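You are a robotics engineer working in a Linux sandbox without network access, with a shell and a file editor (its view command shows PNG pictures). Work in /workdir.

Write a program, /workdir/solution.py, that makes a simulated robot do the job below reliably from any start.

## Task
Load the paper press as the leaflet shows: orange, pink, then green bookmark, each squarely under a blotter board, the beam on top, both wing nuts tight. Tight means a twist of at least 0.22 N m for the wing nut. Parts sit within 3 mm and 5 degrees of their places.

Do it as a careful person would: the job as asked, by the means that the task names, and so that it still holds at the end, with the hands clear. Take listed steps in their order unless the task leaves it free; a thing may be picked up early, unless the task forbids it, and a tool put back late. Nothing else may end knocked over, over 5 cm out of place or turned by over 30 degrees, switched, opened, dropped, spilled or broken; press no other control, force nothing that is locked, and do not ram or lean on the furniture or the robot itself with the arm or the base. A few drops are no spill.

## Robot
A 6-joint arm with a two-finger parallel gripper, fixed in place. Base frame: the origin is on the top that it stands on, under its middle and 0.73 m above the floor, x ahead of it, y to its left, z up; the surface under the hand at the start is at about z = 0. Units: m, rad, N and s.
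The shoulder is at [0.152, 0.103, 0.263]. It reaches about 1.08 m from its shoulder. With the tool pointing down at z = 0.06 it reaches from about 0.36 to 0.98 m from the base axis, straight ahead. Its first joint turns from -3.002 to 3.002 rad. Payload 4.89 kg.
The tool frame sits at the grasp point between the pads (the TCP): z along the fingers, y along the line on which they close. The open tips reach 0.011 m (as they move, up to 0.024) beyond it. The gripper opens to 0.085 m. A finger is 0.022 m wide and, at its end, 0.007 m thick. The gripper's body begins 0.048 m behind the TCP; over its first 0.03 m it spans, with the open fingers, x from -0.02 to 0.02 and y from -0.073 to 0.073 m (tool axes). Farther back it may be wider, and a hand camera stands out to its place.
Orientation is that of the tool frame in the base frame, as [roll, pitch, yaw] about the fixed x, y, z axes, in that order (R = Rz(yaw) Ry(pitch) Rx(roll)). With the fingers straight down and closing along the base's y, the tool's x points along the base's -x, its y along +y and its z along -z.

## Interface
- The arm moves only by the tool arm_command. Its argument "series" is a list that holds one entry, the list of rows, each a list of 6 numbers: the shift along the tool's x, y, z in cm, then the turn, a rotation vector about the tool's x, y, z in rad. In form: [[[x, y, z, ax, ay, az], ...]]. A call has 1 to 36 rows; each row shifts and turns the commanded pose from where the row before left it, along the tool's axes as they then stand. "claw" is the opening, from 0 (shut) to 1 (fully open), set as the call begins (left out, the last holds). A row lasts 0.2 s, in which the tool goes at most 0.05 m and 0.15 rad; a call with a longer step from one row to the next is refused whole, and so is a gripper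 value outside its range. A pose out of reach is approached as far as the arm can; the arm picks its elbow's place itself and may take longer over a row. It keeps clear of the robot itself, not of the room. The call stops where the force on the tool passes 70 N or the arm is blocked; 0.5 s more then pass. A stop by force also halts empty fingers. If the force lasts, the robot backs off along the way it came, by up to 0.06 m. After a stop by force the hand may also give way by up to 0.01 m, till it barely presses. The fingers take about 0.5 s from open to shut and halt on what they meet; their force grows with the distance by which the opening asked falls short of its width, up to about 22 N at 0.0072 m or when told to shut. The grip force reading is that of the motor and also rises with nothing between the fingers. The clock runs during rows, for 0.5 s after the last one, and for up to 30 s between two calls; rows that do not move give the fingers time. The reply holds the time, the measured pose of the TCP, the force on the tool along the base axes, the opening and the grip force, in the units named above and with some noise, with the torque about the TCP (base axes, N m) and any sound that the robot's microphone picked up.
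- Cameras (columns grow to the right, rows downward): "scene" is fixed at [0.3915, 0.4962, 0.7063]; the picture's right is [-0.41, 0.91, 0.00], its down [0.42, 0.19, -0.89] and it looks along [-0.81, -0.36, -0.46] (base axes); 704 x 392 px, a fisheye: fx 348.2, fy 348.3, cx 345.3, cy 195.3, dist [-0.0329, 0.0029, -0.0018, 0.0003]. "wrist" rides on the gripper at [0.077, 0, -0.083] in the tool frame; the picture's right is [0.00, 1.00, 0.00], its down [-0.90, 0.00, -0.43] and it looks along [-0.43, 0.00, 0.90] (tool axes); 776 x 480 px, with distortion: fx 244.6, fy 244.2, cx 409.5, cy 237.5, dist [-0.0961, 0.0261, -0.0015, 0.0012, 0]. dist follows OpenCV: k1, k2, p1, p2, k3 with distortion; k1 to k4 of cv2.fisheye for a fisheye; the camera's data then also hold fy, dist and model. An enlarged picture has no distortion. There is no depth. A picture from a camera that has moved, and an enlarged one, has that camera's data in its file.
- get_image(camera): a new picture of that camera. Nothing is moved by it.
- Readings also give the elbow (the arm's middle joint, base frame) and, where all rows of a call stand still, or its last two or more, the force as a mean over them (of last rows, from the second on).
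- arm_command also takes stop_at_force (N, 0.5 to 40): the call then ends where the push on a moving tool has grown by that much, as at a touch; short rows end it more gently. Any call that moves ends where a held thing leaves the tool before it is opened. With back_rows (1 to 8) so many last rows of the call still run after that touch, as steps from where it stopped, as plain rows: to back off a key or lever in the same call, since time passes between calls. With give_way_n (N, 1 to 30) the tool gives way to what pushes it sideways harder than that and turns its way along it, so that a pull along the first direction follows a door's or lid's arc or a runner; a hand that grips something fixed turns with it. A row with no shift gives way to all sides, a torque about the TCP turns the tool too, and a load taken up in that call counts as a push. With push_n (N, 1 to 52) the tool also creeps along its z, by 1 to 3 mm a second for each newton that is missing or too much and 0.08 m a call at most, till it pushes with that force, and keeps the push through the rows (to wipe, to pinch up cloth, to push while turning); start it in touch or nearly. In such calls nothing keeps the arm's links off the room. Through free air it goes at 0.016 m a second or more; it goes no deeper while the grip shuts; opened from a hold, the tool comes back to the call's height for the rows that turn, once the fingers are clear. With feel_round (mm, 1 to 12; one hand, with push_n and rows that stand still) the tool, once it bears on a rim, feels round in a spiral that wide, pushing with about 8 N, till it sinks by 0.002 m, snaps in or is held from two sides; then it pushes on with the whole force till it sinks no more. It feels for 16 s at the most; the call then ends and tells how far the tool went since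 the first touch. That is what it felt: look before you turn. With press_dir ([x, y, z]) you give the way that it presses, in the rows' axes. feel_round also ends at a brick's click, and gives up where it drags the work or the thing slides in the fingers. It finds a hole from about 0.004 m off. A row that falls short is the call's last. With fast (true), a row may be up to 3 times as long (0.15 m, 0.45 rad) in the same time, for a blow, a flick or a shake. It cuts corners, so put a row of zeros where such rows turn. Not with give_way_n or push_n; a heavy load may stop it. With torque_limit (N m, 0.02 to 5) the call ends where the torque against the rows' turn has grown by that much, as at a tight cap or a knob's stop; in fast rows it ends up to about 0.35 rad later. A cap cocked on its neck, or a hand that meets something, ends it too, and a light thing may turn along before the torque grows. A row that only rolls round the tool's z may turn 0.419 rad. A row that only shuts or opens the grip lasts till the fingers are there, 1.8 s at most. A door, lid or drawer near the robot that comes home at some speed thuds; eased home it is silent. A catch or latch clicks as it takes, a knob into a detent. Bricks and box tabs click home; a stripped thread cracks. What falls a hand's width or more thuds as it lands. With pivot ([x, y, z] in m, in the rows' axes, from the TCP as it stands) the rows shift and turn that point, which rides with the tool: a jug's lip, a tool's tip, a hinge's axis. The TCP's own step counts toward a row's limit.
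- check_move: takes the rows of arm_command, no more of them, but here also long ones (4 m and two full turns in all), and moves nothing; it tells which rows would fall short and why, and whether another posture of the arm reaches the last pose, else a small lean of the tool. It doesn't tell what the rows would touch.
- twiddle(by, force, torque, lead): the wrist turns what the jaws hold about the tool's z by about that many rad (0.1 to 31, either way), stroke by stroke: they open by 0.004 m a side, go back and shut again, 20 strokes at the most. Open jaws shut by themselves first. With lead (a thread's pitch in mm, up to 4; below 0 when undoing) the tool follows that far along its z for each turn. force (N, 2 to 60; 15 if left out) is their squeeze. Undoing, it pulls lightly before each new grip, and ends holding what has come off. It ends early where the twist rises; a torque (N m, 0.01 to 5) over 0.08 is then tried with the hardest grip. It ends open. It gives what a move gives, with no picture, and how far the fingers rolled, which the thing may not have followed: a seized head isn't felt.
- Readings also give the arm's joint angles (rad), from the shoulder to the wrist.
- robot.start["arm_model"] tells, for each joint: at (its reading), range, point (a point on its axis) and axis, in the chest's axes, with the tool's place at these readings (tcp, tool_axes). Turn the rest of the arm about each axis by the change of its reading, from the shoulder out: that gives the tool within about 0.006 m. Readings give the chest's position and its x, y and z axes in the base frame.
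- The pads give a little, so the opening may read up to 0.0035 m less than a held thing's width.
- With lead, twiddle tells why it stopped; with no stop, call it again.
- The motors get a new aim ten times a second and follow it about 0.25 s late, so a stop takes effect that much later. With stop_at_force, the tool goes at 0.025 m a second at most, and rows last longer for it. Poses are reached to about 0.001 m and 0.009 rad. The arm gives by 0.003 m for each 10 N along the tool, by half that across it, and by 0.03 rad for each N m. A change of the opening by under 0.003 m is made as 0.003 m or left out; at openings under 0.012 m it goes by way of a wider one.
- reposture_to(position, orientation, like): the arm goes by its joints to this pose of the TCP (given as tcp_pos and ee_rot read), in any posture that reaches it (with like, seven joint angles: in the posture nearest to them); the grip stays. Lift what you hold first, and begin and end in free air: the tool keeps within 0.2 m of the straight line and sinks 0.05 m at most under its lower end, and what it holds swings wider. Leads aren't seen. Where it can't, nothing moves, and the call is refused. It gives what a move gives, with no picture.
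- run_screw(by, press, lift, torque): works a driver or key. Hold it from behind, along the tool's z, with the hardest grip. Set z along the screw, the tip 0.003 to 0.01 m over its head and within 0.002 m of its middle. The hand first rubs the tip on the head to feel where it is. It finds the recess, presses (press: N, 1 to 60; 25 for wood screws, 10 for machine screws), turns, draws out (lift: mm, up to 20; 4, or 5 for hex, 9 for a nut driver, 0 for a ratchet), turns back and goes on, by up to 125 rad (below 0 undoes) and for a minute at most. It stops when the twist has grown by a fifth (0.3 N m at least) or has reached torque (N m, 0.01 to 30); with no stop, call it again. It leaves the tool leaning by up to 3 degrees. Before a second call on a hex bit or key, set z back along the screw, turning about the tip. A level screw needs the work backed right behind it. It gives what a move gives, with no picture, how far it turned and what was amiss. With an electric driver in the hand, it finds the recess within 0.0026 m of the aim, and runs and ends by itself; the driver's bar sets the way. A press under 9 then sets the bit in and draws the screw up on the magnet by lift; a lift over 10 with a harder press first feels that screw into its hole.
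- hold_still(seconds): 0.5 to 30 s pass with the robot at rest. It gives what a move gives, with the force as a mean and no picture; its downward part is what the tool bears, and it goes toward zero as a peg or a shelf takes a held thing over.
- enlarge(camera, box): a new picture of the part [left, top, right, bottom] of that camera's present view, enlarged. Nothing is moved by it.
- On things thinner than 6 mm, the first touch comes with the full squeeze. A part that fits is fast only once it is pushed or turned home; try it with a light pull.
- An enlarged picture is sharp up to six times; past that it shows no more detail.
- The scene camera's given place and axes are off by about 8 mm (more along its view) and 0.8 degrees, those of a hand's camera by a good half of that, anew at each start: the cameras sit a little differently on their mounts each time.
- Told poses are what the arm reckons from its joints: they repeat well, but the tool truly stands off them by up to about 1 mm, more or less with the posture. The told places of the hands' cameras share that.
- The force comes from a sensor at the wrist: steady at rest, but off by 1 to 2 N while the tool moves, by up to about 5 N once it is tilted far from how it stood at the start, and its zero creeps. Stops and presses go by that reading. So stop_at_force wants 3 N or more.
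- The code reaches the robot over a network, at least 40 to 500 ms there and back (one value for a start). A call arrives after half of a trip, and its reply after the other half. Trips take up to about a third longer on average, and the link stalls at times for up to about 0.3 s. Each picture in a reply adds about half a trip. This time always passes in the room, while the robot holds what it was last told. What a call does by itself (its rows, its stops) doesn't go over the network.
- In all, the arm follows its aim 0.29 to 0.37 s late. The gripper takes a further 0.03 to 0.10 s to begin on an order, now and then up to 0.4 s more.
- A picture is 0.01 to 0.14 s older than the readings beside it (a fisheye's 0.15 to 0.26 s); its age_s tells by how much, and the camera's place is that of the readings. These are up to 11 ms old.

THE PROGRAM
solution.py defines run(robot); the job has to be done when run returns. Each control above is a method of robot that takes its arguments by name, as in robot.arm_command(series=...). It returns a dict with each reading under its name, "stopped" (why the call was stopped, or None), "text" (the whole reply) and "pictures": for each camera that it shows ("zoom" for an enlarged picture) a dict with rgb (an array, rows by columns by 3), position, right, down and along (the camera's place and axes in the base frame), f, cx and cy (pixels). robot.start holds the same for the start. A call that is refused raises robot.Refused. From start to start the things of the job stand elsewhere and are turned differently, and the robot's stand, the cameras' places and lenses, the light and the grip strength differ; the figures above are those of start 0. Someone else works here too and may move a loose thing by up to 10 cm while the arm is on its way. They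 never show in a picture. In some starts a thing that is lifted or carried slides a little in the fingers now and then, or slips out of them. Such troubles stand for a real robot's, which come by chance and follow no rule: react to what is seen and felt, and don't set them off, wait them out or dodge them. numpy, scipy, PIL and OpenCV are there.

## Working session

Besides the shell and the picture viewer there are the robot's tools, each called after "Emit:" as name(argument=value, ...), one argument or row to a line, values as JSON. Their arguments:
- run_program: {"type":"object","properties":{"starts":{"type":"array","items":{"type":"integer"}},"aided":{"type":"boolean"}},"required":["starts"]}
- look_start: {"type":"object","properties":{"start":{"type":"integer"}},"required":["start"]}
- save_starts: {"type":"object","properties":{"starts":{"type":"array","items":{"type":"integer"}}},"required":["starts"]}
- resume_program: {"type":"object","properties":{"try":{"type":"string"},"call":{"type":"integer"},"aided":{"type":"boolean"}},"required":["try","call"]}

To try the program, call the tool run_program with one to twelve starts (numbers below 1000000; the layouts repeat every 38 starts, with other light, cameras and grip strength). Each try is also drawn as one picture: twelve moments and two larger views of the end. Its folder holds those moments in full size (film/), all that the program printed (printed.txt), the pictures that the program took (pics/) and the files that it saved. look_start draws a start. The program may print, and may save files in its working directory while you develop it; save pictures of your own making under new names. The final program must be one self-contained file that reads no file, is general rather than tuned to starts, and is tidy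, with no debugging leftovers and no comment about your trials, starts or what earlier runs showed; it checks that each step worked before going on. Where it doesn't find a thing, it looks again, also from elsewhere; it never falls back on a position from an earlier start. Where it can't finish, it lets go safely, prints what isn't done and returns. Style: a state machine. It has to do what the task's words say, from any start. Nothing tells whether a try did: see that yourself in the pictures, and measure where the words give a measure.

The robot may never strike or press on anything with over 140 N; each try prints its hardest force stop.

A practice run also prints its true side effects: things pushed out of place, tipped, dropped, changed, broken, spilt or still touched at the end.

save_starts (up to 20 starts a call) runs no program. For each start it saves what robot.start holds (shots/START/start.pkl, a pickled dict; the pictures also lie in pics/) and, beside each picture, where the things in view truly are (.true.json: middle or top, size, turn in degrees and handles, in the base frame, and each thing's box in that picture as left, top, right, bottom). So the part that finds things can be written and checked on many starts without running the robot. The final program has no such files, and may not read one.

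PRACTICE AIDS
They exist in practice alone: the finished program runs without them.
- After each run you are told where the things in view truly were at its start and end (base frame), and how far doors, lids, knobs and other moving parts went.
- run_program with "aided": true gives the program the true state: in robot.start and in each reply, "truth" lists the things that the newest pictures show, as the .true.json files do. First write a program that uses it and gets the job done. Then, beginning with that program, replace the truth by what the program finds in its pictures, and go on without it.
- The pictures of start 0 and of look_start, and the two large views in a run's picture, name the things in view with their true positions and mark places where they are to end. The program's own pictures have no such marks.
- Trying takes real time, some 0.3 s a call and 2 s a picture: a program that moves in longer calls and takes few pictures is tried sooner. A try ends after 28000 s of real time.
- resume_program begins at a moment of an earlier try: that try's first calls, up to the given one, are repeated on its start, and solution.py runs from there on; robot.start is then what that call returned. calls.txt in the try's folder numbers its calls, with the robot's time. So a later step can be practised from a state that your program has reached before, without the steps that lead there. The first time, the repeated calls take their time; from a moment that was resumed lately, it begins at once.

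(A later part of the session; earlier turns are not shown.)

```bash
cd /workdir && cat src/30_nuts.py src/40_arm.py src/50_plan.py
```

```text
# ---------------------------------------------------------------- finding wing nuts

def nut_pieces():
    """The corners of the nut's three convex pieces: the hub and the two wings."""
    angles = np.arange(28) * np.pi / 14
    hub = [(r * np.cos(a), r * np.sin(a), z) for a in angles for r, z in ((HUB_R, 0), (HUB_R - 0.0003, HUB_H))]
    wings = [[(side * x, y, z) for x, z in WING for y in (-WING_T / 2, WING_T / 2)] for side in (-1, 1)]
    return [np.array(piece) for piece in (hub, *wings)]


NUT_PIECES = nut_pieces()
NUT_POINTS = np.vstack(NUT_PIECES)


class NutOutline:
    """The edge model of a nut: its silhouette, which depends on the view."""

    @staticmethod
    def seen_in(view, frame):
        scale = view.focal[0] * MM / apply(inverse(view.frame), frame[:3, 3])[2]
        corners = [view.project(apply(frame, piece)).astype(np.float32) for piece in NUT_PIECES]
        orders = [cv2.convexHull(c, returnPoints=False).ravel() for c in corners]
        points, normals, groups = [], [], []
        for k, (piece, flat, order) in enumerate(zip(NUT_PIECES, corners, orders)):
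            ring = np.append(order, order[0])
            runs = np.diff(flat[ring], axis=0)
            ends = np.append(0, np.cumsum(np.linalg.norm(runs, axis=1)))
            for at in np.arange(0.3 * scale, ends[-1], 1.2 * scale):
                i = np.searchsorted(ends, at) - 1
                share = (at - ends[i]) / (ends[i + 1] - ends[i])
                pixel = flat[ring[i]] + share * runs[i]
                if all(cv2.pointPolygonTest(corners[j][orders[j]], tuple(map(float, pixel)), True) < -0.7 * scale
                       for j in range(3) if j != k):
                    normal = unit(runs[i][::-1] * (1, -1))
                    points.append(piece[ring[i]] * (1 - share) + piece[ring[i + 1]] * share)
                    normals.append(normal * np.sign(normal @ (pixel - flat.mean(0))))
                    groups.append(k)
        points, normals = np.array(points), np.array(normals)
        return (points, view.project(apply(frame, points)), normals, np.full(len(points), scale),
                0.3 * scale * normals[:, ::-1] * (1, -1), np.full(len(points), STEP), np.array(groups))


def brass_map(view, scale):
    """How much each pixel looks like a nut (0 to 1): brass, or a small glare beside brass.
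    scale gives the pixels for each mm."""
    rgb = cv2.GaussianBlur(view.rgb, (0, 0), np.clip(0.2 * scale, 0.7, 1.3))
    red, green, blue = np.moveaxis(view.colour(rgb), -1, 0)
    yellow = np.minimum(2 * green - red - blue, 0.6 * (red - blue))
    brass = np.clip((yellow - 0.13) / 0.2, 0, 1) * np.clip((0.62 - (red - green)) / 0.08, 0, 1)
    brass[view.hidden > 0] = 0
    glare = np.clip((rgb[..., :2].min(2) - 228) / 12, 0, 1) * (rgb[..., 2] <= rgb[..., 0] + 4)
    count, labels, stats, _ = cv2.connectedComponentsWithStats((glare > 0).astype(np.uint8))
    beside = np.bincount(labels[cv2.dilate(brass, np.ones((5, 5))) > 0.7], minlength=count) > 0
    keep = beside & (stats[:, cv2.CC_STAT_AREA] < 520 * scale ** 2)
    return np.maximum(brass, glare * keep[labels]).astype(np.float32)


def brass_spots(view, middle, half, height):
    """Places where the picture shows a patch of brass of about a nut's size, the best first."""
    scale = view.focal[0] * MM / (view.frame[2, 3] - height)
    _, seen, points = view.from_above(middle, half, height, 0.002)
    brass = cv2.GaussianBlur(brass_map(view, scale), (0, 0), max(scale, 0.5))
    patch = view.sample(brass, view.project(points)) * seen
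    area, wider = (4 * cv2.boxFilter(patch, -1, (n, n), normalize=False) for n in (19, 33))      # in square mm
    density = cv2.GaussianBlur(patch, (0, 0), 5)
    merit = np.minimum(area, 400) - 1.5 * (wider - area)
    peaks = (density == cv2.dilate(density, np.ones((15, 15)))) & (area > 60) & (area < 750) & (merit > -150)
    return list(points[peaks][np.argsort(-merit[peaks])][:6])


class NutView:
    """A close picture reduced to the nut that lies nearest to a place."""

    def __init__(self, view, place):
        self.scale = view.focal[0] * MM / apply(inverse(view.frame), place)[2]
        brass = brass_map(view, self.scale)
        gap = np.ones((int(1.2 * self.scale) | 1,) * 2, np.uint8)
        joined = cv2.morphologyEx((brass > 0.5).astype(np.uint8), cv2.MORPH_CLOSE, gap)
        _, labels, stats, centres = cv2.connectedComponentsWithStats(joined)
        away = np.linalg.norm(centres - view.project(place), axis=1) / self.scale
        area = stats[:, cv2.CC_STAT_AREA] / self.scale ** 2
        merit = np.where((area > 40) & (area < 1300), area.clip(0, 300) - 8 * away, -np.inf)
        merit[0] = -np.inf
        self.valid = np.isfinite(merit.max())
        best = merit.argmax()
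        near = (np.linalg.norm(centres - centres[best], axis=1) < 18 * self.scale) & (area > 10) & (area < 1300)
        near[0] = False
        self.mask = near[labels].astype(np.uint8)
        self.view = copy.copy(view)
        self.view.rgb = np.dstack([200 * np.maximum(brass, cv2.erode(joined, np.ones((3, 3))))] * 3)
        self.shrink = min(1.0, 1.5 / self.scale)
        self.small, self.blind = (cv2.resize(m, None, fx=self.shrink, fy=self.shrink, interpolation=cv2.INTER_AREA) > 0
                                  for m in (self.mask, view.hidden))
        self.centre = np.argwhere(self.mask)[:, ::-1].mean(0) if self.valid else None

    def overlap(self, frame, centred=False):
        """The share of the silhouette of a nut at this pose that matches the picture."""
        drawn = np.zeros(self.small.shape, np.uint8)
        pixels = self.view.project(apply(frame, NUT_POINTS))
        if centred:
            pixels += self.centre - self.view.project(apply(frame, NUT_MIDDLE))
        corners = np.round(((pixels + 0.5) * self.shrink - 0.5) * 16).astype(np.int32)
        for piece in np.split(corners, np.cumsum([len(p) for p in NUT_PIECES])[:-1]):
            cv2.fillConvexPoly(drawn, cv2.convexHull(piece), 1, shift=4)
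        drawn = (drawn > 0) & ~self.blind
        return (drawn & self.small).sum() / max((drawn | self.small).sum(), 1)


NUT_FREE = (0.01, 0.01, 0.01, 0.4, 0.4, 0.4)


def fit_nut(close, seeds, freedom=NUT_FREE, reaches=(4, 3, 2, 1.5, 1, 0.7)):
    """The best fit of a nut to close pictures from these seeds, or None."""
    views = [c.view for c in close]
    fits = [Fit(views, NutOutline, seed, freedom, reaches) for seed in seeds]
    for fit in fits:
        fit.overlap = np.mean([c.overlap(fit.frame) for c in close])
    best = max(fits, key=lambda fit: fit.score + fit.overlap)
    return best if best.score > 0.55 and best.overlap > 0.55 else None


def find_nut(views, place):
    """The nut that two or more close pictures show near a place, however it lies."""
    close = [c for c in (NutView(view, place) for view in views) if c.valid]
    if len(close) < 2:
        return None
    place = place + robust_solve(
        lambda x: np.concatenate([c.view.project(place + x) - c.centre for c in close]), [0.03] * 3, 1e4)
    guesses = []
    for tilt, spins in ((0, [0]), (30, [0, 45, 90, 135]), (60, [0, 30, 60, 90, 120, 150]),
                        (90, [-45, -22, 0, 22, 45, 90]), (120, [-25, 0, 25, 90]), (150, [0, 90]), (180, [0])):
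        for spin in np.radians(spins):
            for yaw in np.radians(np.arange(0, 360 if tilt % 180 else 180, 15)):
                rotation = turn(Z * yaw) @ turn(X * np.radians(tilt)) @ turn(Z * spin)
                guesses.append(pose(place - rotation @ NUT_MIDDLE, rotation))
    merits = [sum(c.overlap(guess, centred=True) for c in close) for guess in guesses]
    fit = fit_nut(close, [guesses[i] for i in np.argsort(merits)[-8:]])
    if fit is not None and tilt_of(fit.frame) < 0.2:
        middle = apply(fit.frame, NUT_MIDDLE) - NUT_MIDDLE
        middle[2] *= abs(middle[2]) > 0.003         # it stands on the table
        fit = fit_nut(close, [flat_pose(middle, yaw_of(fit.frame))], LYING, (1.5, 1, 0.7)) or fit
    return fit


# ---------------------------------------------------------------- the arm

class Setback(Exception):
    """A step did not work out; the state machine decides what follows."""


def heading_and_swing(frame):
    """Splits a tool pose into the heading of its x and its lean away from straight down."""
    heading = np.arctan2(frame[1, 0] + frame[0, 1], frame[0, 0] - frame[1, 1])
    return heading, rotvec_of(pointing_down(heading).T @ frame[:3, :3])


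class Arm:
    """Moves the tool, works the gripper and takes pictures with the hand camera."""

    def __init__(self, robot):
        self.robot, self.camera = robot, Camera()
        self.note(robot.start)
        self.aim = self.tool
        model = robot.start["arm_model"]
        self.post = np.array(model["point"][0][:2])
        self.shoulder_height = robot.start["chest position"][2]
        self.side_offset = np.dot(model["axis"][1], np.subtract(model["tcp"], model["point"][0]))
        self.roll_zero = 0.0
        self.roll_zero = self.roll - self.roll_at(self.tool)
        self.first_view = self.view_of(robot.start)

    def note(self, reply):
        roll, pitch, yaw = reply["ee_rot"]
        self.tool = pose(reply["tcp_pos"], turn(Z * yaw) @ turn(Y * pitch) @ turn(X * roll))
        self.opening, self.squeeze = reply["gripper_width"], reply["grip_force"]
        self.force, self.torque = np.array(reply["ft_force"]), np.array(reply["wrist_torque"])
        self.roll, self.stopped, self.text = reply["joint angles"][-1], reply["stopped"], reply["text"]

    @property
    def holds(self):
        return self.squeeze > 3 and self.opening > 0.002

    def roll_at(self, frame):
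        """About where the last joint stands with the tool at this pose."""
        wrist = apply(frame, (0, 0, -WRIST_BACK))[:2] - self.post
        bearing = np.arctan2(wrist[1], wrist[0]) - np.arcsin(min(self.side_offset / np.linalg.norm(wrist), 1))
        return wrap(bearing - heading_and_swing(frame)[0] + self.roll_zero)

    def rows(self, start, target, step=0.045, turn_step=0.14):
        """Rows along a straight line; the tool turns the way round that its last joint allows."""
        (heading, swing), (last_heading, last_swing) = heading_and_swing(start), heading_and_swing(target)
        unrolled = self.roll_at(start) - self.roll_at(target)
        spin = unrolled + wrap(last_heading - heading - unrolled)
        shift = target[:3, 3] - start[:3, 3]
        count = int(np.ceil(max(np.linalg.norm(shift) / step,
                                (abs(spin) + np.linalg.norm(last_swing - swing)) / turn_step, 1)))
        frames = [pose(start[:3, 3] + t * shift,
                       pointing_down(heading + t * spin) @ turn(swing + t * (last_swing - swing)))
                  for t in np.linspace(0, 1, count + 1)]
        return [change_between(a, b) for a, b in zip(frames, frames[1:])]

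    def path(self, targets, *limits):
        return [row for a, b in zip((self.aim, *targets), targets) for row in self.rows(a, b, *limits)]

    @staticmethod
    def series(rows):
        return [np.round(np.multiply(rows, (100, 100, 100, 1, 1, 1)), 6).tolist()]

    def command(self, rows, opening=None, **options):
        """Runs rows (in m and rad); tells whether they ran to their end."""
        if opening is not None:
            options["claw"] = float(np.clip(opening / FULL_OPENING, 0, 1))
        for first in range(0, len(rows), 36):
            part = rows[first:first + 36]
            self.note(self.robot.arm_command(series=self.series(part), **options))
            for row in part:
                self.aim = nudged(self.aim, row)
            # The joints settle in small steps, so small errors are only partly believed.
            shift, twist = np.split(change_between(self.aim, self.tool), 2)
            self.aim = nudged(self.aim, [*shift * (0.7 if np.linalg.norm(shift) < 0.0015 else 1),
                                         *twist * (0.25 if np.linalg.norm(twist) < 0.014 else 1)])
            if self.stopped or "out of reach" in self.text:
                return False
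        return True

    def go(self, *targets, step=0.045, **options):
        return self.command(self.path(targets, step) + [STILL], **options)

    def reaches(self, *targets):
        """Whether the arm can go through these poses, asked without moving."""
        return "fall short" not in self.robot.check_move(series=self.series(self.path(targets, 0.2, 0.4)))["text"]

    def is_at(self, target, tolerance):
        shift, twist = np.split(change_between(self.tool, target), 2)
        return np.linalg.norm(shift) < tolerance and np.linalg.norm(twist) < 0.007 + 3 * tolerance

    def move(self, *targets, tolerance=0.003, slack=0.004, **options):
        """Goes through free air and corrects until the last pose is met; it may end off it by slack."""
        for _ in range(4):
            if not self.go(*targets, **options):
                if self.stopped:
                    raise Setback(self.stopped.split(";")[0])
                break
            targets = targets[-1:]
            if self.is_at(targets[0], tolerance):
                return
        if not self.is_at(targets[-1], slack):
            raise Setback("a pose was not reached")

    def travel(self, target, **options):
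        """Goes up, across above the studs, and down to a pose."""
        height = max(CLEAR_HEIGHT, min(self.tool[2, 3], target[2, 3]))
        over = [self.within_reach(shifted(frame, Z * (height - frame[2, 3])))
                for frame in (self.tool, target) if frame[2, 3] < height - 0.005]
        self.move(*over, target, **options)

    def visit(self, target, opening=None):
        """Goes to a place to look from, or near it."""
        self.travel(self.within_reach(target), slack=0.12, opening=opening)

    def way_in(self, grip):
        """The poses by which the open hand comes to a grip: from above, then along its fingers."""
        near = grip @ pose((0, 0, -0.04))
        return self.within_reach(shifted(near, 0.06 * Z)), near

    def can_come_to(self, grip):
        return abs(self.roll_at(grip)) < 2.95 and self.reaches(*self.way_in(grip), grip @ pose((0, 0, 0.001)))

    def come_to(self, grip, opening, short):
        """Goes most of the way to a grip."""
        above, near = self.way_in(grip)
        self.travel(above, opening=opening)
        self.move(near, grip @ pose((0, 0, -short)), step=0.03, tolerance=0.0008)

    def lift(self, opening=None):
        """Raises a gripped thing slowly; the grip may be tightened once it is off its support."""
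        self.move(self.tool @ pose((0, 0, -0.02)), step=0.007)
        self.move(shifted(self.tool, 0.02 * Z), self.within_reach(shifted(self.tool, 0.09 * Z)), step=0.025, opening=opening)

    def swing_toward(self, place):
        """Turns the arm round its post, which keeps the elbow off the robot's own mast."""
        offset = self.tool[:2, 3] - self.post
        self.move(shifted(self.tool, (*unit(place[:2] - self.post) * np.linalg.norm(offset) - offset, 0)))

    def feel(self, target, force=5.0, step=0.004):
        """Goes slowly toward a pose; tells whether something was touched on the way."""
        self.go(target, step=step, stop_at_force=force)
        if "left the tool" in self.text:
            raise Setback("the part left the fingers")
        return bool(self.stopped)

    def roll_by(self, angle, step=0.4, **options):
        """Turns the tool about its own axis; tells whether it got all the way."""
        count = int(np.ceil(abs(angle) / step))
        return self.command([(0, 0, 0, 0, 0, angle / max(count, 1))] * count + [STILL], **options)

    def within_reach(self, frame):
        """The pose, moved in or out where the wrist would be too far from the post or too near."""
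        wrist = apply(frame, (0, 0, -WRIST_BACK)) - (*self.post, self.shoulder_height)
        radius = np.linalg.norm(wrist[:2])
        farthest = 0.1 + np.sqrt(0.79 ** 2 - wrist[2] ** 2)
        return shifted(frame, unit(wrist * (1, 1, 0)) * (np.clip(radius, 0.295, farthest) - radius))

    def grip(self, opening):
        self.command([STILL] * 3, opening)

    def view_of(self, reply):
        picture = reply["pictures"].get("zoom") or reply["pictures"]["wrist"]
        crept = self.camera.compare(picture["position"], self.tool)
        self.tool, self.aim = shifted(self.tool, crept), shifted(self.aim, crept)
        return View(picture, self.camera, self.tool, self.opening)

    def look(self):
        return self.view_of(self.robot.get_image(camera="wrist"))

    def zoom(self, points):
        """An enlarged picture that holds these points."""
        then = self.first_view
        pixels = then.project(apply(then.tool @ inverse(self.tool), points))
        limit = np.array(then.rgb.shape[1::-1]) - 1
        low, high = np.clip(pixels.min(0) - 4, 0, limit - 80), np.clip(pixels.max(0) + 4, 80, limit)
        spare = np.maximum(80 - (high - low), 0) / 2
        box = np.concatenate([np.maximum(low - spare, 0), np.minimum(high + spare, limit)])
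        return self.view_of(self.robot.enlarge(camera="wrist", box=[int(v) for v in box]))


# ---------------------------------------------------------------- room for the hand

CAMERA_BOX = ((0.03, -0.024, -0.125), (0.095, 0.024, -0.078))
WRIST_BOXES = [((-0.04, -0.04, -0.19), (0.04, 0.04, -0.15)), ((-0.055, -0.055, -0.29), (0.055, 0.055, -0.19))]
BACK_LIMIT = (pose((0.455, 0, 0), turn(Y * 0.35)), (0, -2, -0.1), (0.2, 2, 0.29))      # keeps off the leaflet's slope
TIP_FLATS = np.array([(-0.0205, 0, 0.0155), (0.0205, 0, 0.0155)])       # where a nut's wings are widest
NUT_SPAN = 0.041
STANDING_LEAN = -1.2        # the tool's lean as it stands a nut on the table
FALLS_UPRIGHT = 0.62        # a nut let go at up to this tilt drops onto its hub


def box_surface(low, high, spacing):
    axes = [np.linspace(a, b, int(np.ceil((b - a) / spacing)) + 1) for a, b in zip(low, high)]
    points = np.stack(np.meshgrid(*axes), -1).reshape(-1, 3)
    return points[(np.isclose(points, low) | np.isclose(points, high)).any(1)]


@functools.lru_cache
def hand_points(opening):
    boxes = hand_boxes(opening) + [CAMERA_BOX] + WRIST_BOXES
    return np.vstack([box_surface(low, high, 0.004 if high[2] > 0 else 0.007 if high[2] > -0.07 else 0.02)
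                      for low, high in boxes])


def clearance(points, boxes):
    """About the least distance from the points to the boxes (frame, low corner, high corner)."""
    least = 1.0
    for frame, low, high in boxes:
        local = apply(inverse(frame), points)
        beyond = np.maximum(low - local, local - high).T
        least = min(least, np.maximum(np.maximum(beyond[0], beyond[1]), beyond[2]).min())
        if least < 0:
            break
    return least


def room_for(hand, grip, obstacles):
    """The least room that the hand has as it comes in to a pose."""
    room = clearance(apply(grip, hand), obstacles)
    return room if room < 0 else min(room, clearance(apply(grip @ pose((0, 0, -0.02)), hand), obstacles))


def box_under(frame, kind, margin=0.0):
    """A flat part with all that is under it."""
    low, high = part_box(kind)
    return frame, (low[0], low[1] - margin, -0.2), (high[0], high[1] + margin, 0)


def post_box(frame, x, y, radius, top):
    return frame, (x - radius, y - radius, -0.05), (x + radius, y + radius, top)


def nut_box(place):
    return pose(place), (-0.022, -0.022, -0.03), (0.022, 0.022, 0.013)


def is_upright(nut):
    return tilt_of(nut) < 0.3


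class NutGrip:
    """A way to take a nut: from wing tip to wing tip, or across the wings merely to move it."""

    def __init__(self, nut, quarter, skew, lean, slide, depth, gap):
        self.by_tips, self.upright = quarter % 2 == 1, is_upright(nut)
        axes = pointing_down(yaw_of(nut) + quarter * np.pi / 2 + skew, lean)
        points = apply(nut, NUT_POINTS)
        across = points @ axes[:, 1]
        self.span = np.ptp(across)
        self.opening, reach = round(self.span + gap, 3), finger_reach(self.span)
        holds = apply(nut, TIP_FLATS if self.by_tips else [(0, 0, 0.008 if self.upright else 0.021)])
        middle = holds.mean(0)
        tool = pose(middle + axes @ (slide, across.min() + self.span / 2 - middle @ axes[:, 1], depth - reach), axes)
        lowest = apply(tool, [(x, 0, reach) for x in (-0.011, 0.011)])[:, 2].min()
        self.tool = shifted(tool, Z * max(max(points[:, 2].min(), 0) + 0.001 - lowest, 0))
        self.held = inverse(self.tool) @ nut
        holds = apply(inverse(self.tool), holds)
        bite = reach + WING_T / 2 - holds[:, 2].max()
        self.holds = bite > 0.0015 and np.abs(holds[:, 0]).max() < 0.0105
        self.stands_it = self.by_tips and self.held[0, 2] > 0.3     # the wings point to the camera's side
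        self.merit = 150 * min(bite, 0.008) + 100 * gap - 10 * abs(skew)
        if self.upright:
            self.merit += 4 * self.by_tips - 10 * abs(lean) - 100 * abs(slide)
        else:
            left_over = tilt_of(pose(rotation=pointing_down(0, STANDING_LEAN)) @ self.held)
            self.merit += (self.stands_it * (1.5 + (left_over < FALLS_UPRIGHT))
                           - 2 * abs(lean) - 60 * abs(slide - 0.003 * self.stands_it))


def nut_grips(nut, obstacles):
    """The grips on a nut that touch nothing else, the best first; room adds to a grip's merit."""
    choices = itertools.product(range(4), (0, 0.15, -0.15, 0.3, -0.3), (0, 0.2, -0.2, 0.35, -0.35),
                                (0, -0.003, 0.003, -0.006, 0.006), (0.008, 0.004, 0), (0.008, 0.005))
    waiting = sorted((grip for grip in (NutGrip(nut, *choice) for choice in choices) if grip.holds),
                     key=lambda grip: grip.merit)
    free = []
    while waiting or free:
        if free and (not waiting or free[-1].merit >= waiting[-1].merit):
            yield free.pop()
            continue
        grip = waiting.pop()
        room = room_for(hand_points(grip.opening), grip.tool, obstacles)
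        if room > 0.0003:
            grip.merit -= 500 * max(0.004 - room, 0)
            free = sorted(free + [grip], key=lambda grip: grip.merit)
```

```bash
cd /workdir && cat src/60_job.py
```

```text
# ---------------------------------------------------------------- the job

WORK_MIDDLE = np.array([0.24, -0.53, 0.0])
LOOKOUTS = ((0, 0), (0, 0.25), (0, -0.28), (-0.22, -0.05), (-0.18, -0.3))      # about that middle
TIP_DEPTH = {"board": 0.007, "beam": 0.013, **dict.fromkeys(BOOKMARKS, 0.0045)}
PARKING = [(x, y) for x in (0.06, 0.01, 0.11) for y in (-0.51, -0.6, -0.55, -0.64)]

NUT_GRIP_HEIGHT = 0.030     # of the TCP over the hub's foot
ROLL_LIMIT = 2.9
FORK_OPENING, FORK_PLAY = 0.024, 0.72       # and the turn until the fingers meet the wings
# Stud and twist (N m).  One nut alone would tip the beam, so both are run down and then tightened in turn.
TIGHTENING = ((1, 0.15), (0, 0.35), (1, 0.35), (0, 0.35))


class Job:
    def __init__(self, robot):
        self.arm = Arm(robot)
        self.press = None           # the base's top face
        self.layers = 0             # how many parts of STACK lie in the press
        self.standing = []          # nuts that were seen to stand on their hubs
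        self.threaded = []          # the nuts on the studs, in the frame of the press
        self.run_down = 0           # how many of them are down at the beam
        self.tight = 0              # how many steps of TIGHTENING are done
        self.overviews = []
        self.rests = []             # boxes round the parts on their rails
        self.beam_rest = self.beam = None
        self.brass = []             # places where a nut may lie
        self.lead = None            # where to look first for the thing in work
        self.part = self.nut = None     # where that thing lay before it was taken
        self.held = None            # its pose in the tool frame
        self.grip = None
        self.bad_grips = []

    # ---- what is known

    @property
    def kind(self):
        return STACK[self.layers]

    @property
    def stacked(self):
        return self.layers == len(STACK)

    def seat(self, layers, lift=0.0):
        """Where the top face of so many layers belongs."""
        return self.press @ pose((0, 0, stack_height(layers) + lift))

    def press_boxes(self):
        boxes = [box_under(self.press, "base")]
        boxes += [box_under(self.seat(n), kind) for n, kind in enumerate(STACK[:self.layers], 1) if kind not in BOOKMARKS]
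        tops = [(NUT_SPAN / 2, nut[2, 3] + 0.022) for nut in self.threaded] + [(STUD_R, STUD_TOP)] * 2
        return boxes + [post_box(self.press, x, 0, *top) for x, top in zip(STUDS[:, 0], tops)]

    def obstacles(self, nut):
        """What the hand has to miss as it takes or leaves a nut."""
        middle = apply(nut, NUT_MIDDLE)
        boxes = self.press_boxes() + self.rests + [BACK_LIMIT]
        boxes += [nut_box(place) for place in self.brass if np.linalg.norm((place - middle)[:2]) > 0.025]
        if self.beam_rest is not None:
            pegs = [post_box(self.beam_rest, x, 0.028, 0.0035, 0.008) for x in (-0.05, 0.05)]
            boxes += [box_under(self.beam_rest, "beam rest")] + pegs
            if not self.stacked:
                boxes.append(box_under(self.beam, "beam"))
        return boxes

    def is_untried(self, tool):
        changes = (change_between(tool, bad) for bad in self.bad_grips)
        return all(np.linalg.norm(c[:3]) > 0.0028 or np.linalg.norm(c[3:]) > 0.12 for c in changes)

    # ---- looking

    def overview(self, index):
        """A picture from one of the lookouts, taken once until forgotten."""
        while len(self.overviews) <= index:
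            middle = WORK_MIDDLE + (*LOOKOUTS[len(self.overviews)], 0)
            self.arm.visit(pose(middle + (0.09, 0, 0.33), pointing_down(np.pi, -0.4)), FULL_OPENING)
            self.overviews.append((self.arm.zoom(middle + box_corners((-0.24, -0.26, 0), (0.24, 0.26, 0))), middle))
        return self.overviews[index]

    def sightings(self, kind, heights, lookouts=range(len(LOOKOUTS))):
        """Places of a kind of part, from one lookout after another."""
        for view, middle in map(self.overview, lookouts):
            yield from find_parts(view, kind, middle, (0.24, 0.3), heights)

    def brass_seen(self, index):
        """Places off the press where a lookout shows brass."""
        view, middle = self.overview(index)
        return [place for place in brass_spots(view, middle, (0.26, 0.28), 0.012)
                if clearance([place], self.press_boxes() + [BACK_LIMIT]) > 0]

    def hover(self, frame, opening):
        """Puts the camera over a flat part."""
        level = flat_pose(frame[:3, 3], yaw_of(frame))
        self.arm.visit(level @ pose((-0.012, 0, max(0.115, 0.14 - frame[2, 3])), pointing_down(0)), opening)

    def press_points(self):
        studs = box_corners((-0.105, -0.01, STUD_TOP), (0.105, 0.01, STUD_TOP))
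        return np.vstack([around(self.press, "base", 0.006), apply(self.press, studs)])

    def fit_press(self, view, seed, reaches=(3, 1.5, 1)):
        return Fit([view], PressEdges(stack_height(min(self.layers + 1, len(STACK)))), seed, LYING, reaches)

    def check_press(self):
        """Measures the press anew from above, and looks round for it if it is not where it was."""
        for _ in range(3):
            self.arm.visit(self.press @ pose((-0.018, 0, 0.135), pointing_down(0)), None if self.arm.holds else 0.07)
            view = self.arm.zoom(self.press_points())
            fit = self.fit_press(view, self.press)
            if fit.score > 0.5 and (fit.sides > 0.45).sum() >= 3:
                self.press = fit.frame
                return view
            wide = self.arm.look()
            seeds = search(wide, PressEdges(0), self.press[:3, 3], 0.14, self.press[2, 3], 12)
            fits = [self.fit_press(wide, same_way_round(seed), (8, 5, 3, 1.5, 1)) for seed in seeds]
            self.press = max(fits, key=lambda fit: fit.score * fit.seen ** 0.5).frame
        raise Setback("the press is not to be seen")

    def press_is_unchanged(self):
        """A look from beside the press, since a held part would hide it from above."""
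        self.arm.travel(self.press @ pose((-0.012, 0.105, 0.11), pointing_down(0)), step=0.035)
        fit = self.fit_press(self.arm.zoom(self.press_points()), self.press)
        return fit.score > 0.5 and np.abs(apply(fit.frame, STUDS) - apply(self.press, STUDS)).max() < 0.002

    def is_seated(self, view, layers, tolerance):
        """Whether a picture of the press shows the top one of so many layers in its place."""
        kind, seat = STACK[layers - 1], self.seat(layers)
        fit = Fit([view], MODEL[kind], seat, LYING, (3, 1.5, 1))
        corners = box_corners(*part_box(kind))
        error = np.abs(apply(inverse(seat) @ fit.frame, corners) - corners).max()
        return fit.score > 0.5 and looks_like(kind, view, fit.frame) and error < tolerance + 0.001 * (kind not in BOOKMARKS)

    def inspect(self, kind, guess):
        """The pose of a loose part at or near a guess, from close above it; None if it is not there."""
        for _ in range(4):
            self.hover(guess, SIZE[kind][1] + 0.016)
            view = self.arm.zoom(around(guess, kind, 0.014))
            fit = fit_part(view, kind, guess)
            if convincing(kind, view, fit) and apart(fit.frame, guess) < 0.012 and self.is_loose(kind, fit.frame):
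                return fit.frame
            heights = {round(guess[2, 3], 3), SIZE[kind][2]}
            found = [frame for frame in find_parts(self.arm.look(), kind, guess[:3, 3], 0.16, heights)
                     if self.is_loose(kind, frame)]
            if not found:
                return None
            guess = min(found, key=lambda frame: apart(frame, guess))
        return None

    def is_loose(self, kind, frame):
        """False for the press itself and for the boards that are already in it."""
        return kind != "board" or apart(frame, self.press) > 0.02 or (
            frame[2, 3] > self.seat(self.layers)[2, 3] + 0.005)

    def inspect_nut(self, place):
        """The pose of a nut near a place, from three sides; None if there is none."""
        for _ in range(2):
            views = []
            for offset in ((0.04, -0.06), (-0.04, -0.06), (0, 0.03)):
                self.arm.visit(pose(place + (*offset, 0.125), pointing_down(np.pi / 2)), FULL_OPENING)
                views.append(self.arm.zoom(place + box_corners((-0.03, -0.03, -0.012), (0.03, 0.03, 0.012))))
                for frame, low, high in self.press_boxes()[:-2] if place[2] < 0.03 else []:
                    views[-1].hide(apply(frame, box_corners((*low[:2], -0.008), high)))
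            fit = find_nut(views, place)
            if fit is not None and np.linalg.norm((apply(fit.frame, NUT_MIDDLE) - place)[:2]) < 0.018:
                return fit.frame
            spots = [spot for spot in brass_spots(self.arm.look(), place, 0.13, 0.012) if self.is_wanted(spot)]
            if not spots:
                return None
            place = min(spots, key=lambda spot: np.linalg.norm(spot - place))
        return None

    def is_wanted(self, place):
        """False for a nut that is on its stud and, until the stack is built, for one that stands ready."""
        ready = [] if self.stacked else self.standing
        return clearance([place], self.press_boxes()) > 0 and all(apart(pose(place), nut) > 0.025 for nut in ready)

    def measure_held(self):
        """Finds how the held flat part sits in the fingers; tells by how much that is news."""
        guess = self.arm.tool @ self.held
        view = self.arm.zoom(around(guess, self.kind, 0.008))
        changes = [(slide, 0, 0, 0, pitch, 0) for pitch in (0, -0.08, 0.08, -0.2, 0.2) for slide in (0, -0.008, 0.008)]
        best = None
        for change in changes:
            fit = Fit([view], MODEL[self.kind], nudged(guess, np.array(change)), HELD, (5, 3, 3, 1.5, 1))
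            if best is None or fit.score > best.score:
                best = fit
            if best.score > 0.85 and best.sides.min() > 0.4:
                break
        if best.score < 0.55:
            raise Setback(f"the {self.kind} is not seen in the fingers")
        before, self.held = self.held, inverse(self.arm.tool) @ best.frame
        return np.abs(apply(before, STUDS * (1, 1, 0)) - apply(self.held, STUDS * (1, 1, 0))).max()

    # ---- states: each does a step, checks it and names the next state

    def choose(self):
        if self.press is None:
            return self.find_press
        if self.layers == 0 and len(self.standing) < 2:
            return self.find_nut
        if not self.stacked:
            return self.find_part
        if self.run_down < len(self.threaded):
            return self.screw_down
        if len(self.threaded) < 2:
            return self.find_nut
        return self.tighten if self.tight < len(TIGHTENING) else self.finish

    def find_press(self):
        arm = self.arm
        arm.move(arm.within_reach(shifted(arm.tool, Z * max(0.35 - arm.tool[2, 3], 0))))
        arm.swing_toward(WORK_MIDDLE)
        arm.visit(pose(WORK_MIDDLE + (0.1, 0, 0.38), pointing_down(np.pi, -0.4)), FULL_OPENING)
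        arm.camera.cast = colour_cast(arm.look(), WORK_MIDDLE)
        for self.press in self.sightings("base", [SIZE["base"][2]]):
            self.press[2, 3] = SIZE["base"][2]
            views = []
            for *place, heading, lean in ((0, -0.08, 0.14, 0, 0), (0, 0.1, 0.14, 0, 0), (-0.03, 0, 0.14, np.pi / 2, 0),
                                          (0.02, 0, 0.2, 0, -0.4), (0, 0, 0.14, -np.pi / 2, 0), (-0.01, 0, 0.12, 0, 0)):
                arm.visit(self.press @ pose(place, pointing_down(heading, lean)))
                views.append(arm.zoom(self.press_points()))
            self.press = calibrate(arm.camera, views, self.press)
            if self.press is not None:
                self.press = self.fit_press(views[-1], self.press).frame
                return self.survey
        self.press = None
        raise Setback("the press was not found")

    def survey(self):
        """Notes what stands round the nuts."""
        self.rests = [box_under(frame, kind, 0.014) for kind in ("board", *BOOKMARKS)
                      for frame in self.sightings(kind, [SIZE[kind][2] + RAIL_TOP], [1 + (kind == "board")])
                      if self.is_loose(kind, frame)]
        self.brass = self.brass_seen(0)
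        guess = next(self.sightings("beam", [0.026]), None)
        self.beam = None if guess is None else self.inspect("beam", guess)
        if self.beam is not None:
            self.beam_rest = self.beam @ pose((0, 0.03, -SIZE["beam"][2]))
        return self.choose

    # ---- states for the flat parts

    def find_part(self):
        kind = self.kind
        leads = [] if self.lead is None else [self.lead]
        self.lead = None
        for guess in itertools.chain(leads, self.sightings(kind, [SIZE[kind][2] + 0.012])):
            if self.is_loose(kind, guess):
                self.part = self.inspect(kind, guess)
                if self.part is not None:
                    return self.take_part
        raise Setback(f"the {kind} was not found")

    def grips_for(self, kind):
        """Tool poses on a flat part, the best first; the later ones serve at the ends of the arm's reach."""
        height = finger_reach(SIZE[kind][1]) - TIP_DEPTH[kind]
        easier = np.sign(self.part[:2, 0] @ self.part[:2, 3]) * (1 if np.linalg.norm(self.part[:2, 3]) < 0.6 else -1)
        for lean in (0, 0.07, 0.14, 0.22, 0.3):
            for along in (0, 0.025, -0.025, 0.066, -0.066) if kind in BOOKMARKS else (0, 0.02, -0.02, 0.035, -0.035):
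                yield self.part @ pose((easier * along, 0, height), pointing_down(0, easier * lean))

    def take_part(self):
        arm, kind = self.arm, self.kind
        width = SIZE[kind][1]
        grip = next((g for g in self.grips_for(kind) if self.is_untried(g) and arm.can_come_to(g)), None)
        if grip is None:
            raise Setback(f"the {kind} is out of reach")
        self.bad_grips.append(grip)
        arm.come_to(grip, width + 0.010, TIP_DEPTH[kind] + 0.008)
        if arm.feel(grip):
            raise Setback(f"the fingers came down on something at the {kind}")
        arm.grip(width - 0.004 if kind in BOOKMARKS else 0)
        if abs(arm.opening - width + 0.0015) > 0.003 or not arm.holds:
            raise Setback(f"the fingers did not get the {kind}")
        self.bad_grips.pop()
        self.held = inverse(arm.tool) @ self.part
        arm.lift()
        return self.lay_part

    def align(self, lift, step):
        """Brings the held part that far over its seat, and again if it sits otherwise in the fingers."""
        for _ in range(3):
            self.arm.move(self.seat(self.layers + 1, lift) @ inverse(self.held), step=step, tolerance=0.0006)
            if self.measure_held() < 0.0007:
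                return

    def lay_part(self):
        arm, kind = self.arm, self.kind
        if not self.press_is_unchanged():
            raise Setback("the press has been moved")
        self.measure_held()
        over_studs = STUD_TOP - stack_height(self.layers)
        arm.travel(self.seat(self.layers + 1, over_studs + 0.02) @ inverse(self.held), step=0.03)
        if kind in BOOKMARKS:
            self.align(0.012, 0.015)
        else:
            self.align(over_studs + 0.004, 0.01)
            caught = arm.feel(self.seat(self.layers + 1, over_studs - 0.006) @ inverse(self.held), 3.5, 0.002)
            if caught or self.measure_held() > 0.002:
                raise Setback(f"the {kind} caught on a stud")
        seated = self.seat(self.layers + 1) @ inverse(self.held)
        for force in (4, 6, 8, 10):
            arm.feel(shifted(seated, -0.002 * Z), force)
            if arm.tool[2, 3] - seated[2, 3] < (0.008 if kind in BOOKMARKS else 0.003):
                break
        else:
            raise Setback(f"the {kind} did not go down")
        self.let_go(SIZE[kind][1] + 0.014)
        return self.check_layer

    def let_go(self, opening):
        self.arm.command([(0, 0, -0.0005, 0, 0, 0)])
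        self.arm.grip(opening)
        self.held = None

    def check_layer(self):
        if not self.is_seated(self.check_press(), self.layers + 1, 0.0018):
            self.lead = self.seat(self.layers + 1)
            raise Setback(f"the {self.kind} does not lie in its place")
        self.layers += 1
        return self.choose

    # ---- states for the nuts

    def find_nut(self):
        leads = [] if self.lead is None else [self.lead]
        self.lead = None
        known = [apply(nut, NUT_MIDDLE) for nut in leads + self.standing]
        seen = (place for index in range(len(LOOKOUTS)) for place in self.brass_seen(index))
        tried = []
        for place in itertools.chain(known, seen):
            if not self.is_wanted(place) or any(np.linalg.norm(place - other) < 0.015 for other in tried):
                continue
            tried.append(place)
            self.nut = self.inspect_nut(place)
            if self.nut is None:
                continue
            if is_upright(self.nut) and not self.stacked:
                self.standing.append(self.nut)
                return self.choose
            return self.take_nut
        raise Setback("a wing nut was not found")

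    def take_nut(self):
        arm = self.arm
        obstacles = [box for box in self.obstacles(self.nut) if clearance([apply(self.nut, (0, 0, 0.004))], [box]) > 0]
        grips = itertools.islice((g for g in nut_grips(self.nut, obstacles) if self.is_untried(g.tool)), 60)
        self.grip = grip = next((g for g in grips if arm.can_come_to(g.tool)), None)
        self.lead = self.nut
        if grip is None:
            raise Setback("there is no room to take a wing nut")
        self.bad_grips.append(grip.tool)
        arm.come_to(grip.tool, grip.opening, 0.022)
        if arm.feel(grip.tool, 4) and not arm.is_at(grip.tool, 0.0025):
            raise Setback("the fingers came down on something at a wing nut")
        arm.grip(grip.span - 0.005 if grip.by_tips else 0.008)
        if not arm.holds or (grip.by_tips and abs(arm.opening - grip.span + 0.001) > 0.004):
            raise Setback("the fingers did not get a wing nut")
        self.bad_grips.pop()
        self.held = inverse(arm.tool) @ self.nut
        self.standing = [nut for nut in self.standing if apart(nut, self.nut) > 0.025]
        self.brass = [place for place in self.brass if apart(pose(place), self.nut) > 0.03]
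        arm.lift(0)
        return self.start_nut if self.stacked and grip.upright and grip.by_tips else self.park_nut

    def parking_poses(self):
        """Tool poses that set the held nut down in the open, upright or ready to be stood up."""
        if self.grip.stands_it:
            turns = [pointing_down(np.pi / 2, STANDING_LEAN)]
        else:
            wings = self.nut[:3, 1 if self.grip.upright else 2]
            turns = [turn(Z * (heading - np.arctan2(wings[1], wings[0]))) @ self.grip.tool[:3, :3]
                     for heading in (np.pi / 2, np.pi, 0)]
        for axes, place in itertools.product(turns, PARKING):
            nut = pose(rotation=axes) @ self.held
            tool = pose((*place - apply(nut, NUT_MIDDLE)[:2], -apply(nut, NUT_POINTS)[:, 2].min()), axes)
            others = [nut_box(other) for other in self.brass]
            if (abs(self.arm.roll_at(tool)) < 2.9 and clearance([(*place, 0)], others) > 0.045
                    and clearance(apply(tool, hand_points(0.06)), others + self.rests + self.press_boxes()) > 0.008):
                yield tool

    def park_nut(self):
        arm = self.arm
        for tool in self.parking_poses():
            upright = pose((*tool[:2, 3], CLEAR_HEIGHT), pointing_down(heading_and_swing(tool)[0]))
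            way = upright, shifted(tool, 0.05 * Z), shifted(tool, 0.012 * Z)
            if arm.reaches(*way, tool):
                break
        else:
            raise Setback("there is no room to set a wing nut down")
        arm.travel(upright, step=0.035)
        arm.move(*way[1:], step=0.02)
        arm.feel(shifted(tool, -0.004 * Z), 3.5, 0.002)
        self.lead = arm.tool @ self.held
        self.brass.append(apply(self.lead, NUT_MIDDLE))
        self.let_go(arm.opening + 0.016)
        arm.move(shifted(arm.tool, 0.05 * Z), step=0.015)
        self.overviews = []
        return self.find_nut

    def measure_held_nut(self):
        """Finds how the nut sits in the fingers; tells whether it hangs straight enough for a stud."""
        view = self.arm.zoom(apply(self.arm.tool @ self.held, box_corners((-0.028, -0.015, -0.003), (0.028, 0.015, 0.025))))
        view.hidden[:] = 0
        guess = view.tool @ self.held
        close = NutView(view, apply(guess, NUT_MIDDLE))
        fit = fit_nut([close], [guess], (0.003, 0.003, 0, 0.2, 0, 0.02)) if close.valid else None
        if fit is None:
            return False
        slide = apply(fit.frame, NUT_MIDDLE) - apply(guess, NUT_MIDDLE)
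        print("held nut", slide * 1e3, tilt_of(fit.frame), fit.score, fit.overlap)
        self.held = inverse(view.tool) @ shifted(guess, slide)
        return np.linalg.norm(slide) < 0.003 and tilt_of(fit.frame) < 0.08

    def start_nut(self):
        """Sets the held nut on the free stud and works it down to where the thread begins."""
        arm = self.arm
        self.check_press()
        stud = apply(self.press, STUDS[len(self.threaded)])
        axes = pointing_down(yaw_of(self.press) + 1.0)
        for offset in MM * np.array([(0, 0), (1.3, 0), (-1.3, 0), (0, 1.3), (0, -1.3)]):
            arm.travel(pose(stud + 0.012 * Z - axes @ self.held[:3, 3], axes), step=0.03)
            if not self.measure_held_nut():
                return self.park_nut
            on_top = pose(stud - axes @ (self.held[:3, 3] + (*offset, 0)), axes)
            arm.move(shifted(on_top, 0.003 * Z), step=0.01, tolerance=0.0006)
            arm.feel(shifted(on_top, -(LEAD_IN + 0.002) * Z), 4, 0.002)
            for _ in range(5):
                print("sunk", (on_top[2, 3] - arm.tool[2, 3]) * 1e3, arm.force, arm.tool[:3, 3] * 1e3)
                if on_top[2, 3] - arm.tool[2, 3] > LEAD_IN - 0.002:
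                    nut = inverse(self.press) @ arm.tool @ self.held
                    self.threaded.append(flat_pose(STUDS[len(self.threaded)] - LEAD_IN * Z, yaw_of(nut)))
                    self.held = None
                    return self.screw_down
                if not arm.roll_by(0.6, 0.1, push_n=5, torque_limit=0.15):
                    break
            arm.move(shifted(arm.tool, 0.012 * Z), step=0.006)
        return self.park_nut

    def reach_round(self, index, quarter):
        """Brings the open fingers round a nut on its stud, with the wrist wound back.  They close
        along the wings (quarter 1) or across them (quarter 0)."""
        arm, nut = self.arm, self.press @ self.threaded[index]
        grips = [nut @ pose(Z * NUT_GRIP_HEIGHT, pointing_down((quarter + half) * np.pi / 2)) for half in (0, 2)]
        grip = min(grips, key=lambda grip: (arm.roll_at(grip) + ROLL_LIMIT) % (2 * np.pi))
        arm.grip(NUT_SPAN + 0.011)
        if apart(arm.tool, grip) < 0.006 and arm.tool[2, 3] < grip[2, 3] + 0.004:
            arm.roll_by(arm.roll_at(grip) - arm.roll)
            arm.move(grip, tolerance=0.001)
            return
        arm.move(shifted(arm.tool, Z * max(grip[2, 3] + 0.035 - arm.tool[2, 3], 0)), shifted(grip, 0.035 * Z))
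        arm.move(shifted(grip, 0.018 * Z), tolerance=0.001)
        if arm.feel(grip):
            raise Setback("the fingers came down on a wing nut")

    def turn_nut(self, index, most, step, play=0.0, **options):
        """Turns the hand, and with it the nut, by up to an angle; tells whether the twist stopped it."""
        arm, before = self.arm, self.arm.roll
        arm.roll_by(min(most, ROLL_LIMIT - before), step, **options)
        if arm.stopped and "torque" not in arm.stopped:
            raise Setback(arm.stopped.split(";")[0])
        turned = arm.roll - before - play
        self.threaded[index] = self.threaded[index] @ flat_pose(-Z * PITCH * turned / (2 * np.pi), -turned)
        print("stroke", index, "%.2f z %.2f T %.2f w %.1f" % (turned, self.threaded[index][2, 3] * 1e3, arm.torque[2], arm.opening * 1e3), arm.force, (arm.stopped or "")[:30])
        return bool(arm.stopped)

    def screw_down(self):
        """Gives the newest nut half a turn, until it is about down on the beam."""
        arm, index = self.arm, self.run_down
        height = self.threaded[index][2, 3]
        if height < stack_height(len(STACK)) + 0.0004:
            self.run_down += 1
            self.leave_nut()
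            return self.choose
        self.reach_round(index, 1)
        free = arm.force
        arm.grip(0)
        if not arm.holds or abs(arm.opening - NUT_SPAN) > 0.0025:
            raise Setback("the fingers did not get the wing nut on its stud")
        options = {"push_n": 4} if height > STUD_TOP - LEAD_IN - 0.001 else {}
        if self.turn_nut(index, np.pi, 0.3, torque_limit=0.25, **options):
            raise Setback("a wing nut is stuck on its stud")
        self.press = shifted(self.press, 0.00007 * (arm.force - free) * (1, 1, 0))     # the stud pulls toward its axis
        return self.screw_down

    def leave_nut(self):
        self.arm.grip(NUT_SPAN + 0.014)
        self.arm.move(shifted(self.arm.tool, 0.04 * Z), step=0.02)

    def tighten(self):
        """Pushes the wings round with the half-open fingers, which takes no friction."""
        index, torque = TIGHTENING[self.tight]
        self.reach_round(index, 0)
        self.arm.grip(FORK_OPENING)
        if self.arm.opening > FORK_OPENING + 0.003:
            raise Setback("the fingers did not get round the wing nut on its stud")
        if self.turn_nut(index, np.pi + FORK_PLAY, 0.06, FORK_PLAY, torque_limit=torque):
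            self.tight += 1
        elif self.threaded[index][2, 3] < stack_height(len(STACK)) - 0.003:
            raise Setback("a wing nut does not get tight")
        return self.choose

    def finish(self):
        self.leave_nut()
        self.check_press()
        self.arm.visit(self.press @ pose((-0.012, 0.105, 0.11), pointing_down(0))); self.arm.zoom(self.press_points())
        return None

    def recover(self):
        arm = self.arm
        if self.held is not None:
            fallen = arm.tool @ self.held
            self.lead = flat_pose((*fallen[:2, 3], 0.012), yaw_of(fallen))
            self.held = None
        arm.grip(min(max(arm.opening, 0.04) + 0.008, FULL_OPENING))
        arm.move(shifted(arm.tool, 0.03 * Z))
        self.overviews = []
        return self.choose


def run(robot):
    job = Job(robot)
    state, setbacks = job.choose, 0
    while state:
        try:
            state = state()
        except Setback as setback:
            setbacks += 1
            print("setback:", setback)
            if setbacks > 6:
                return
            state = job.recover
```

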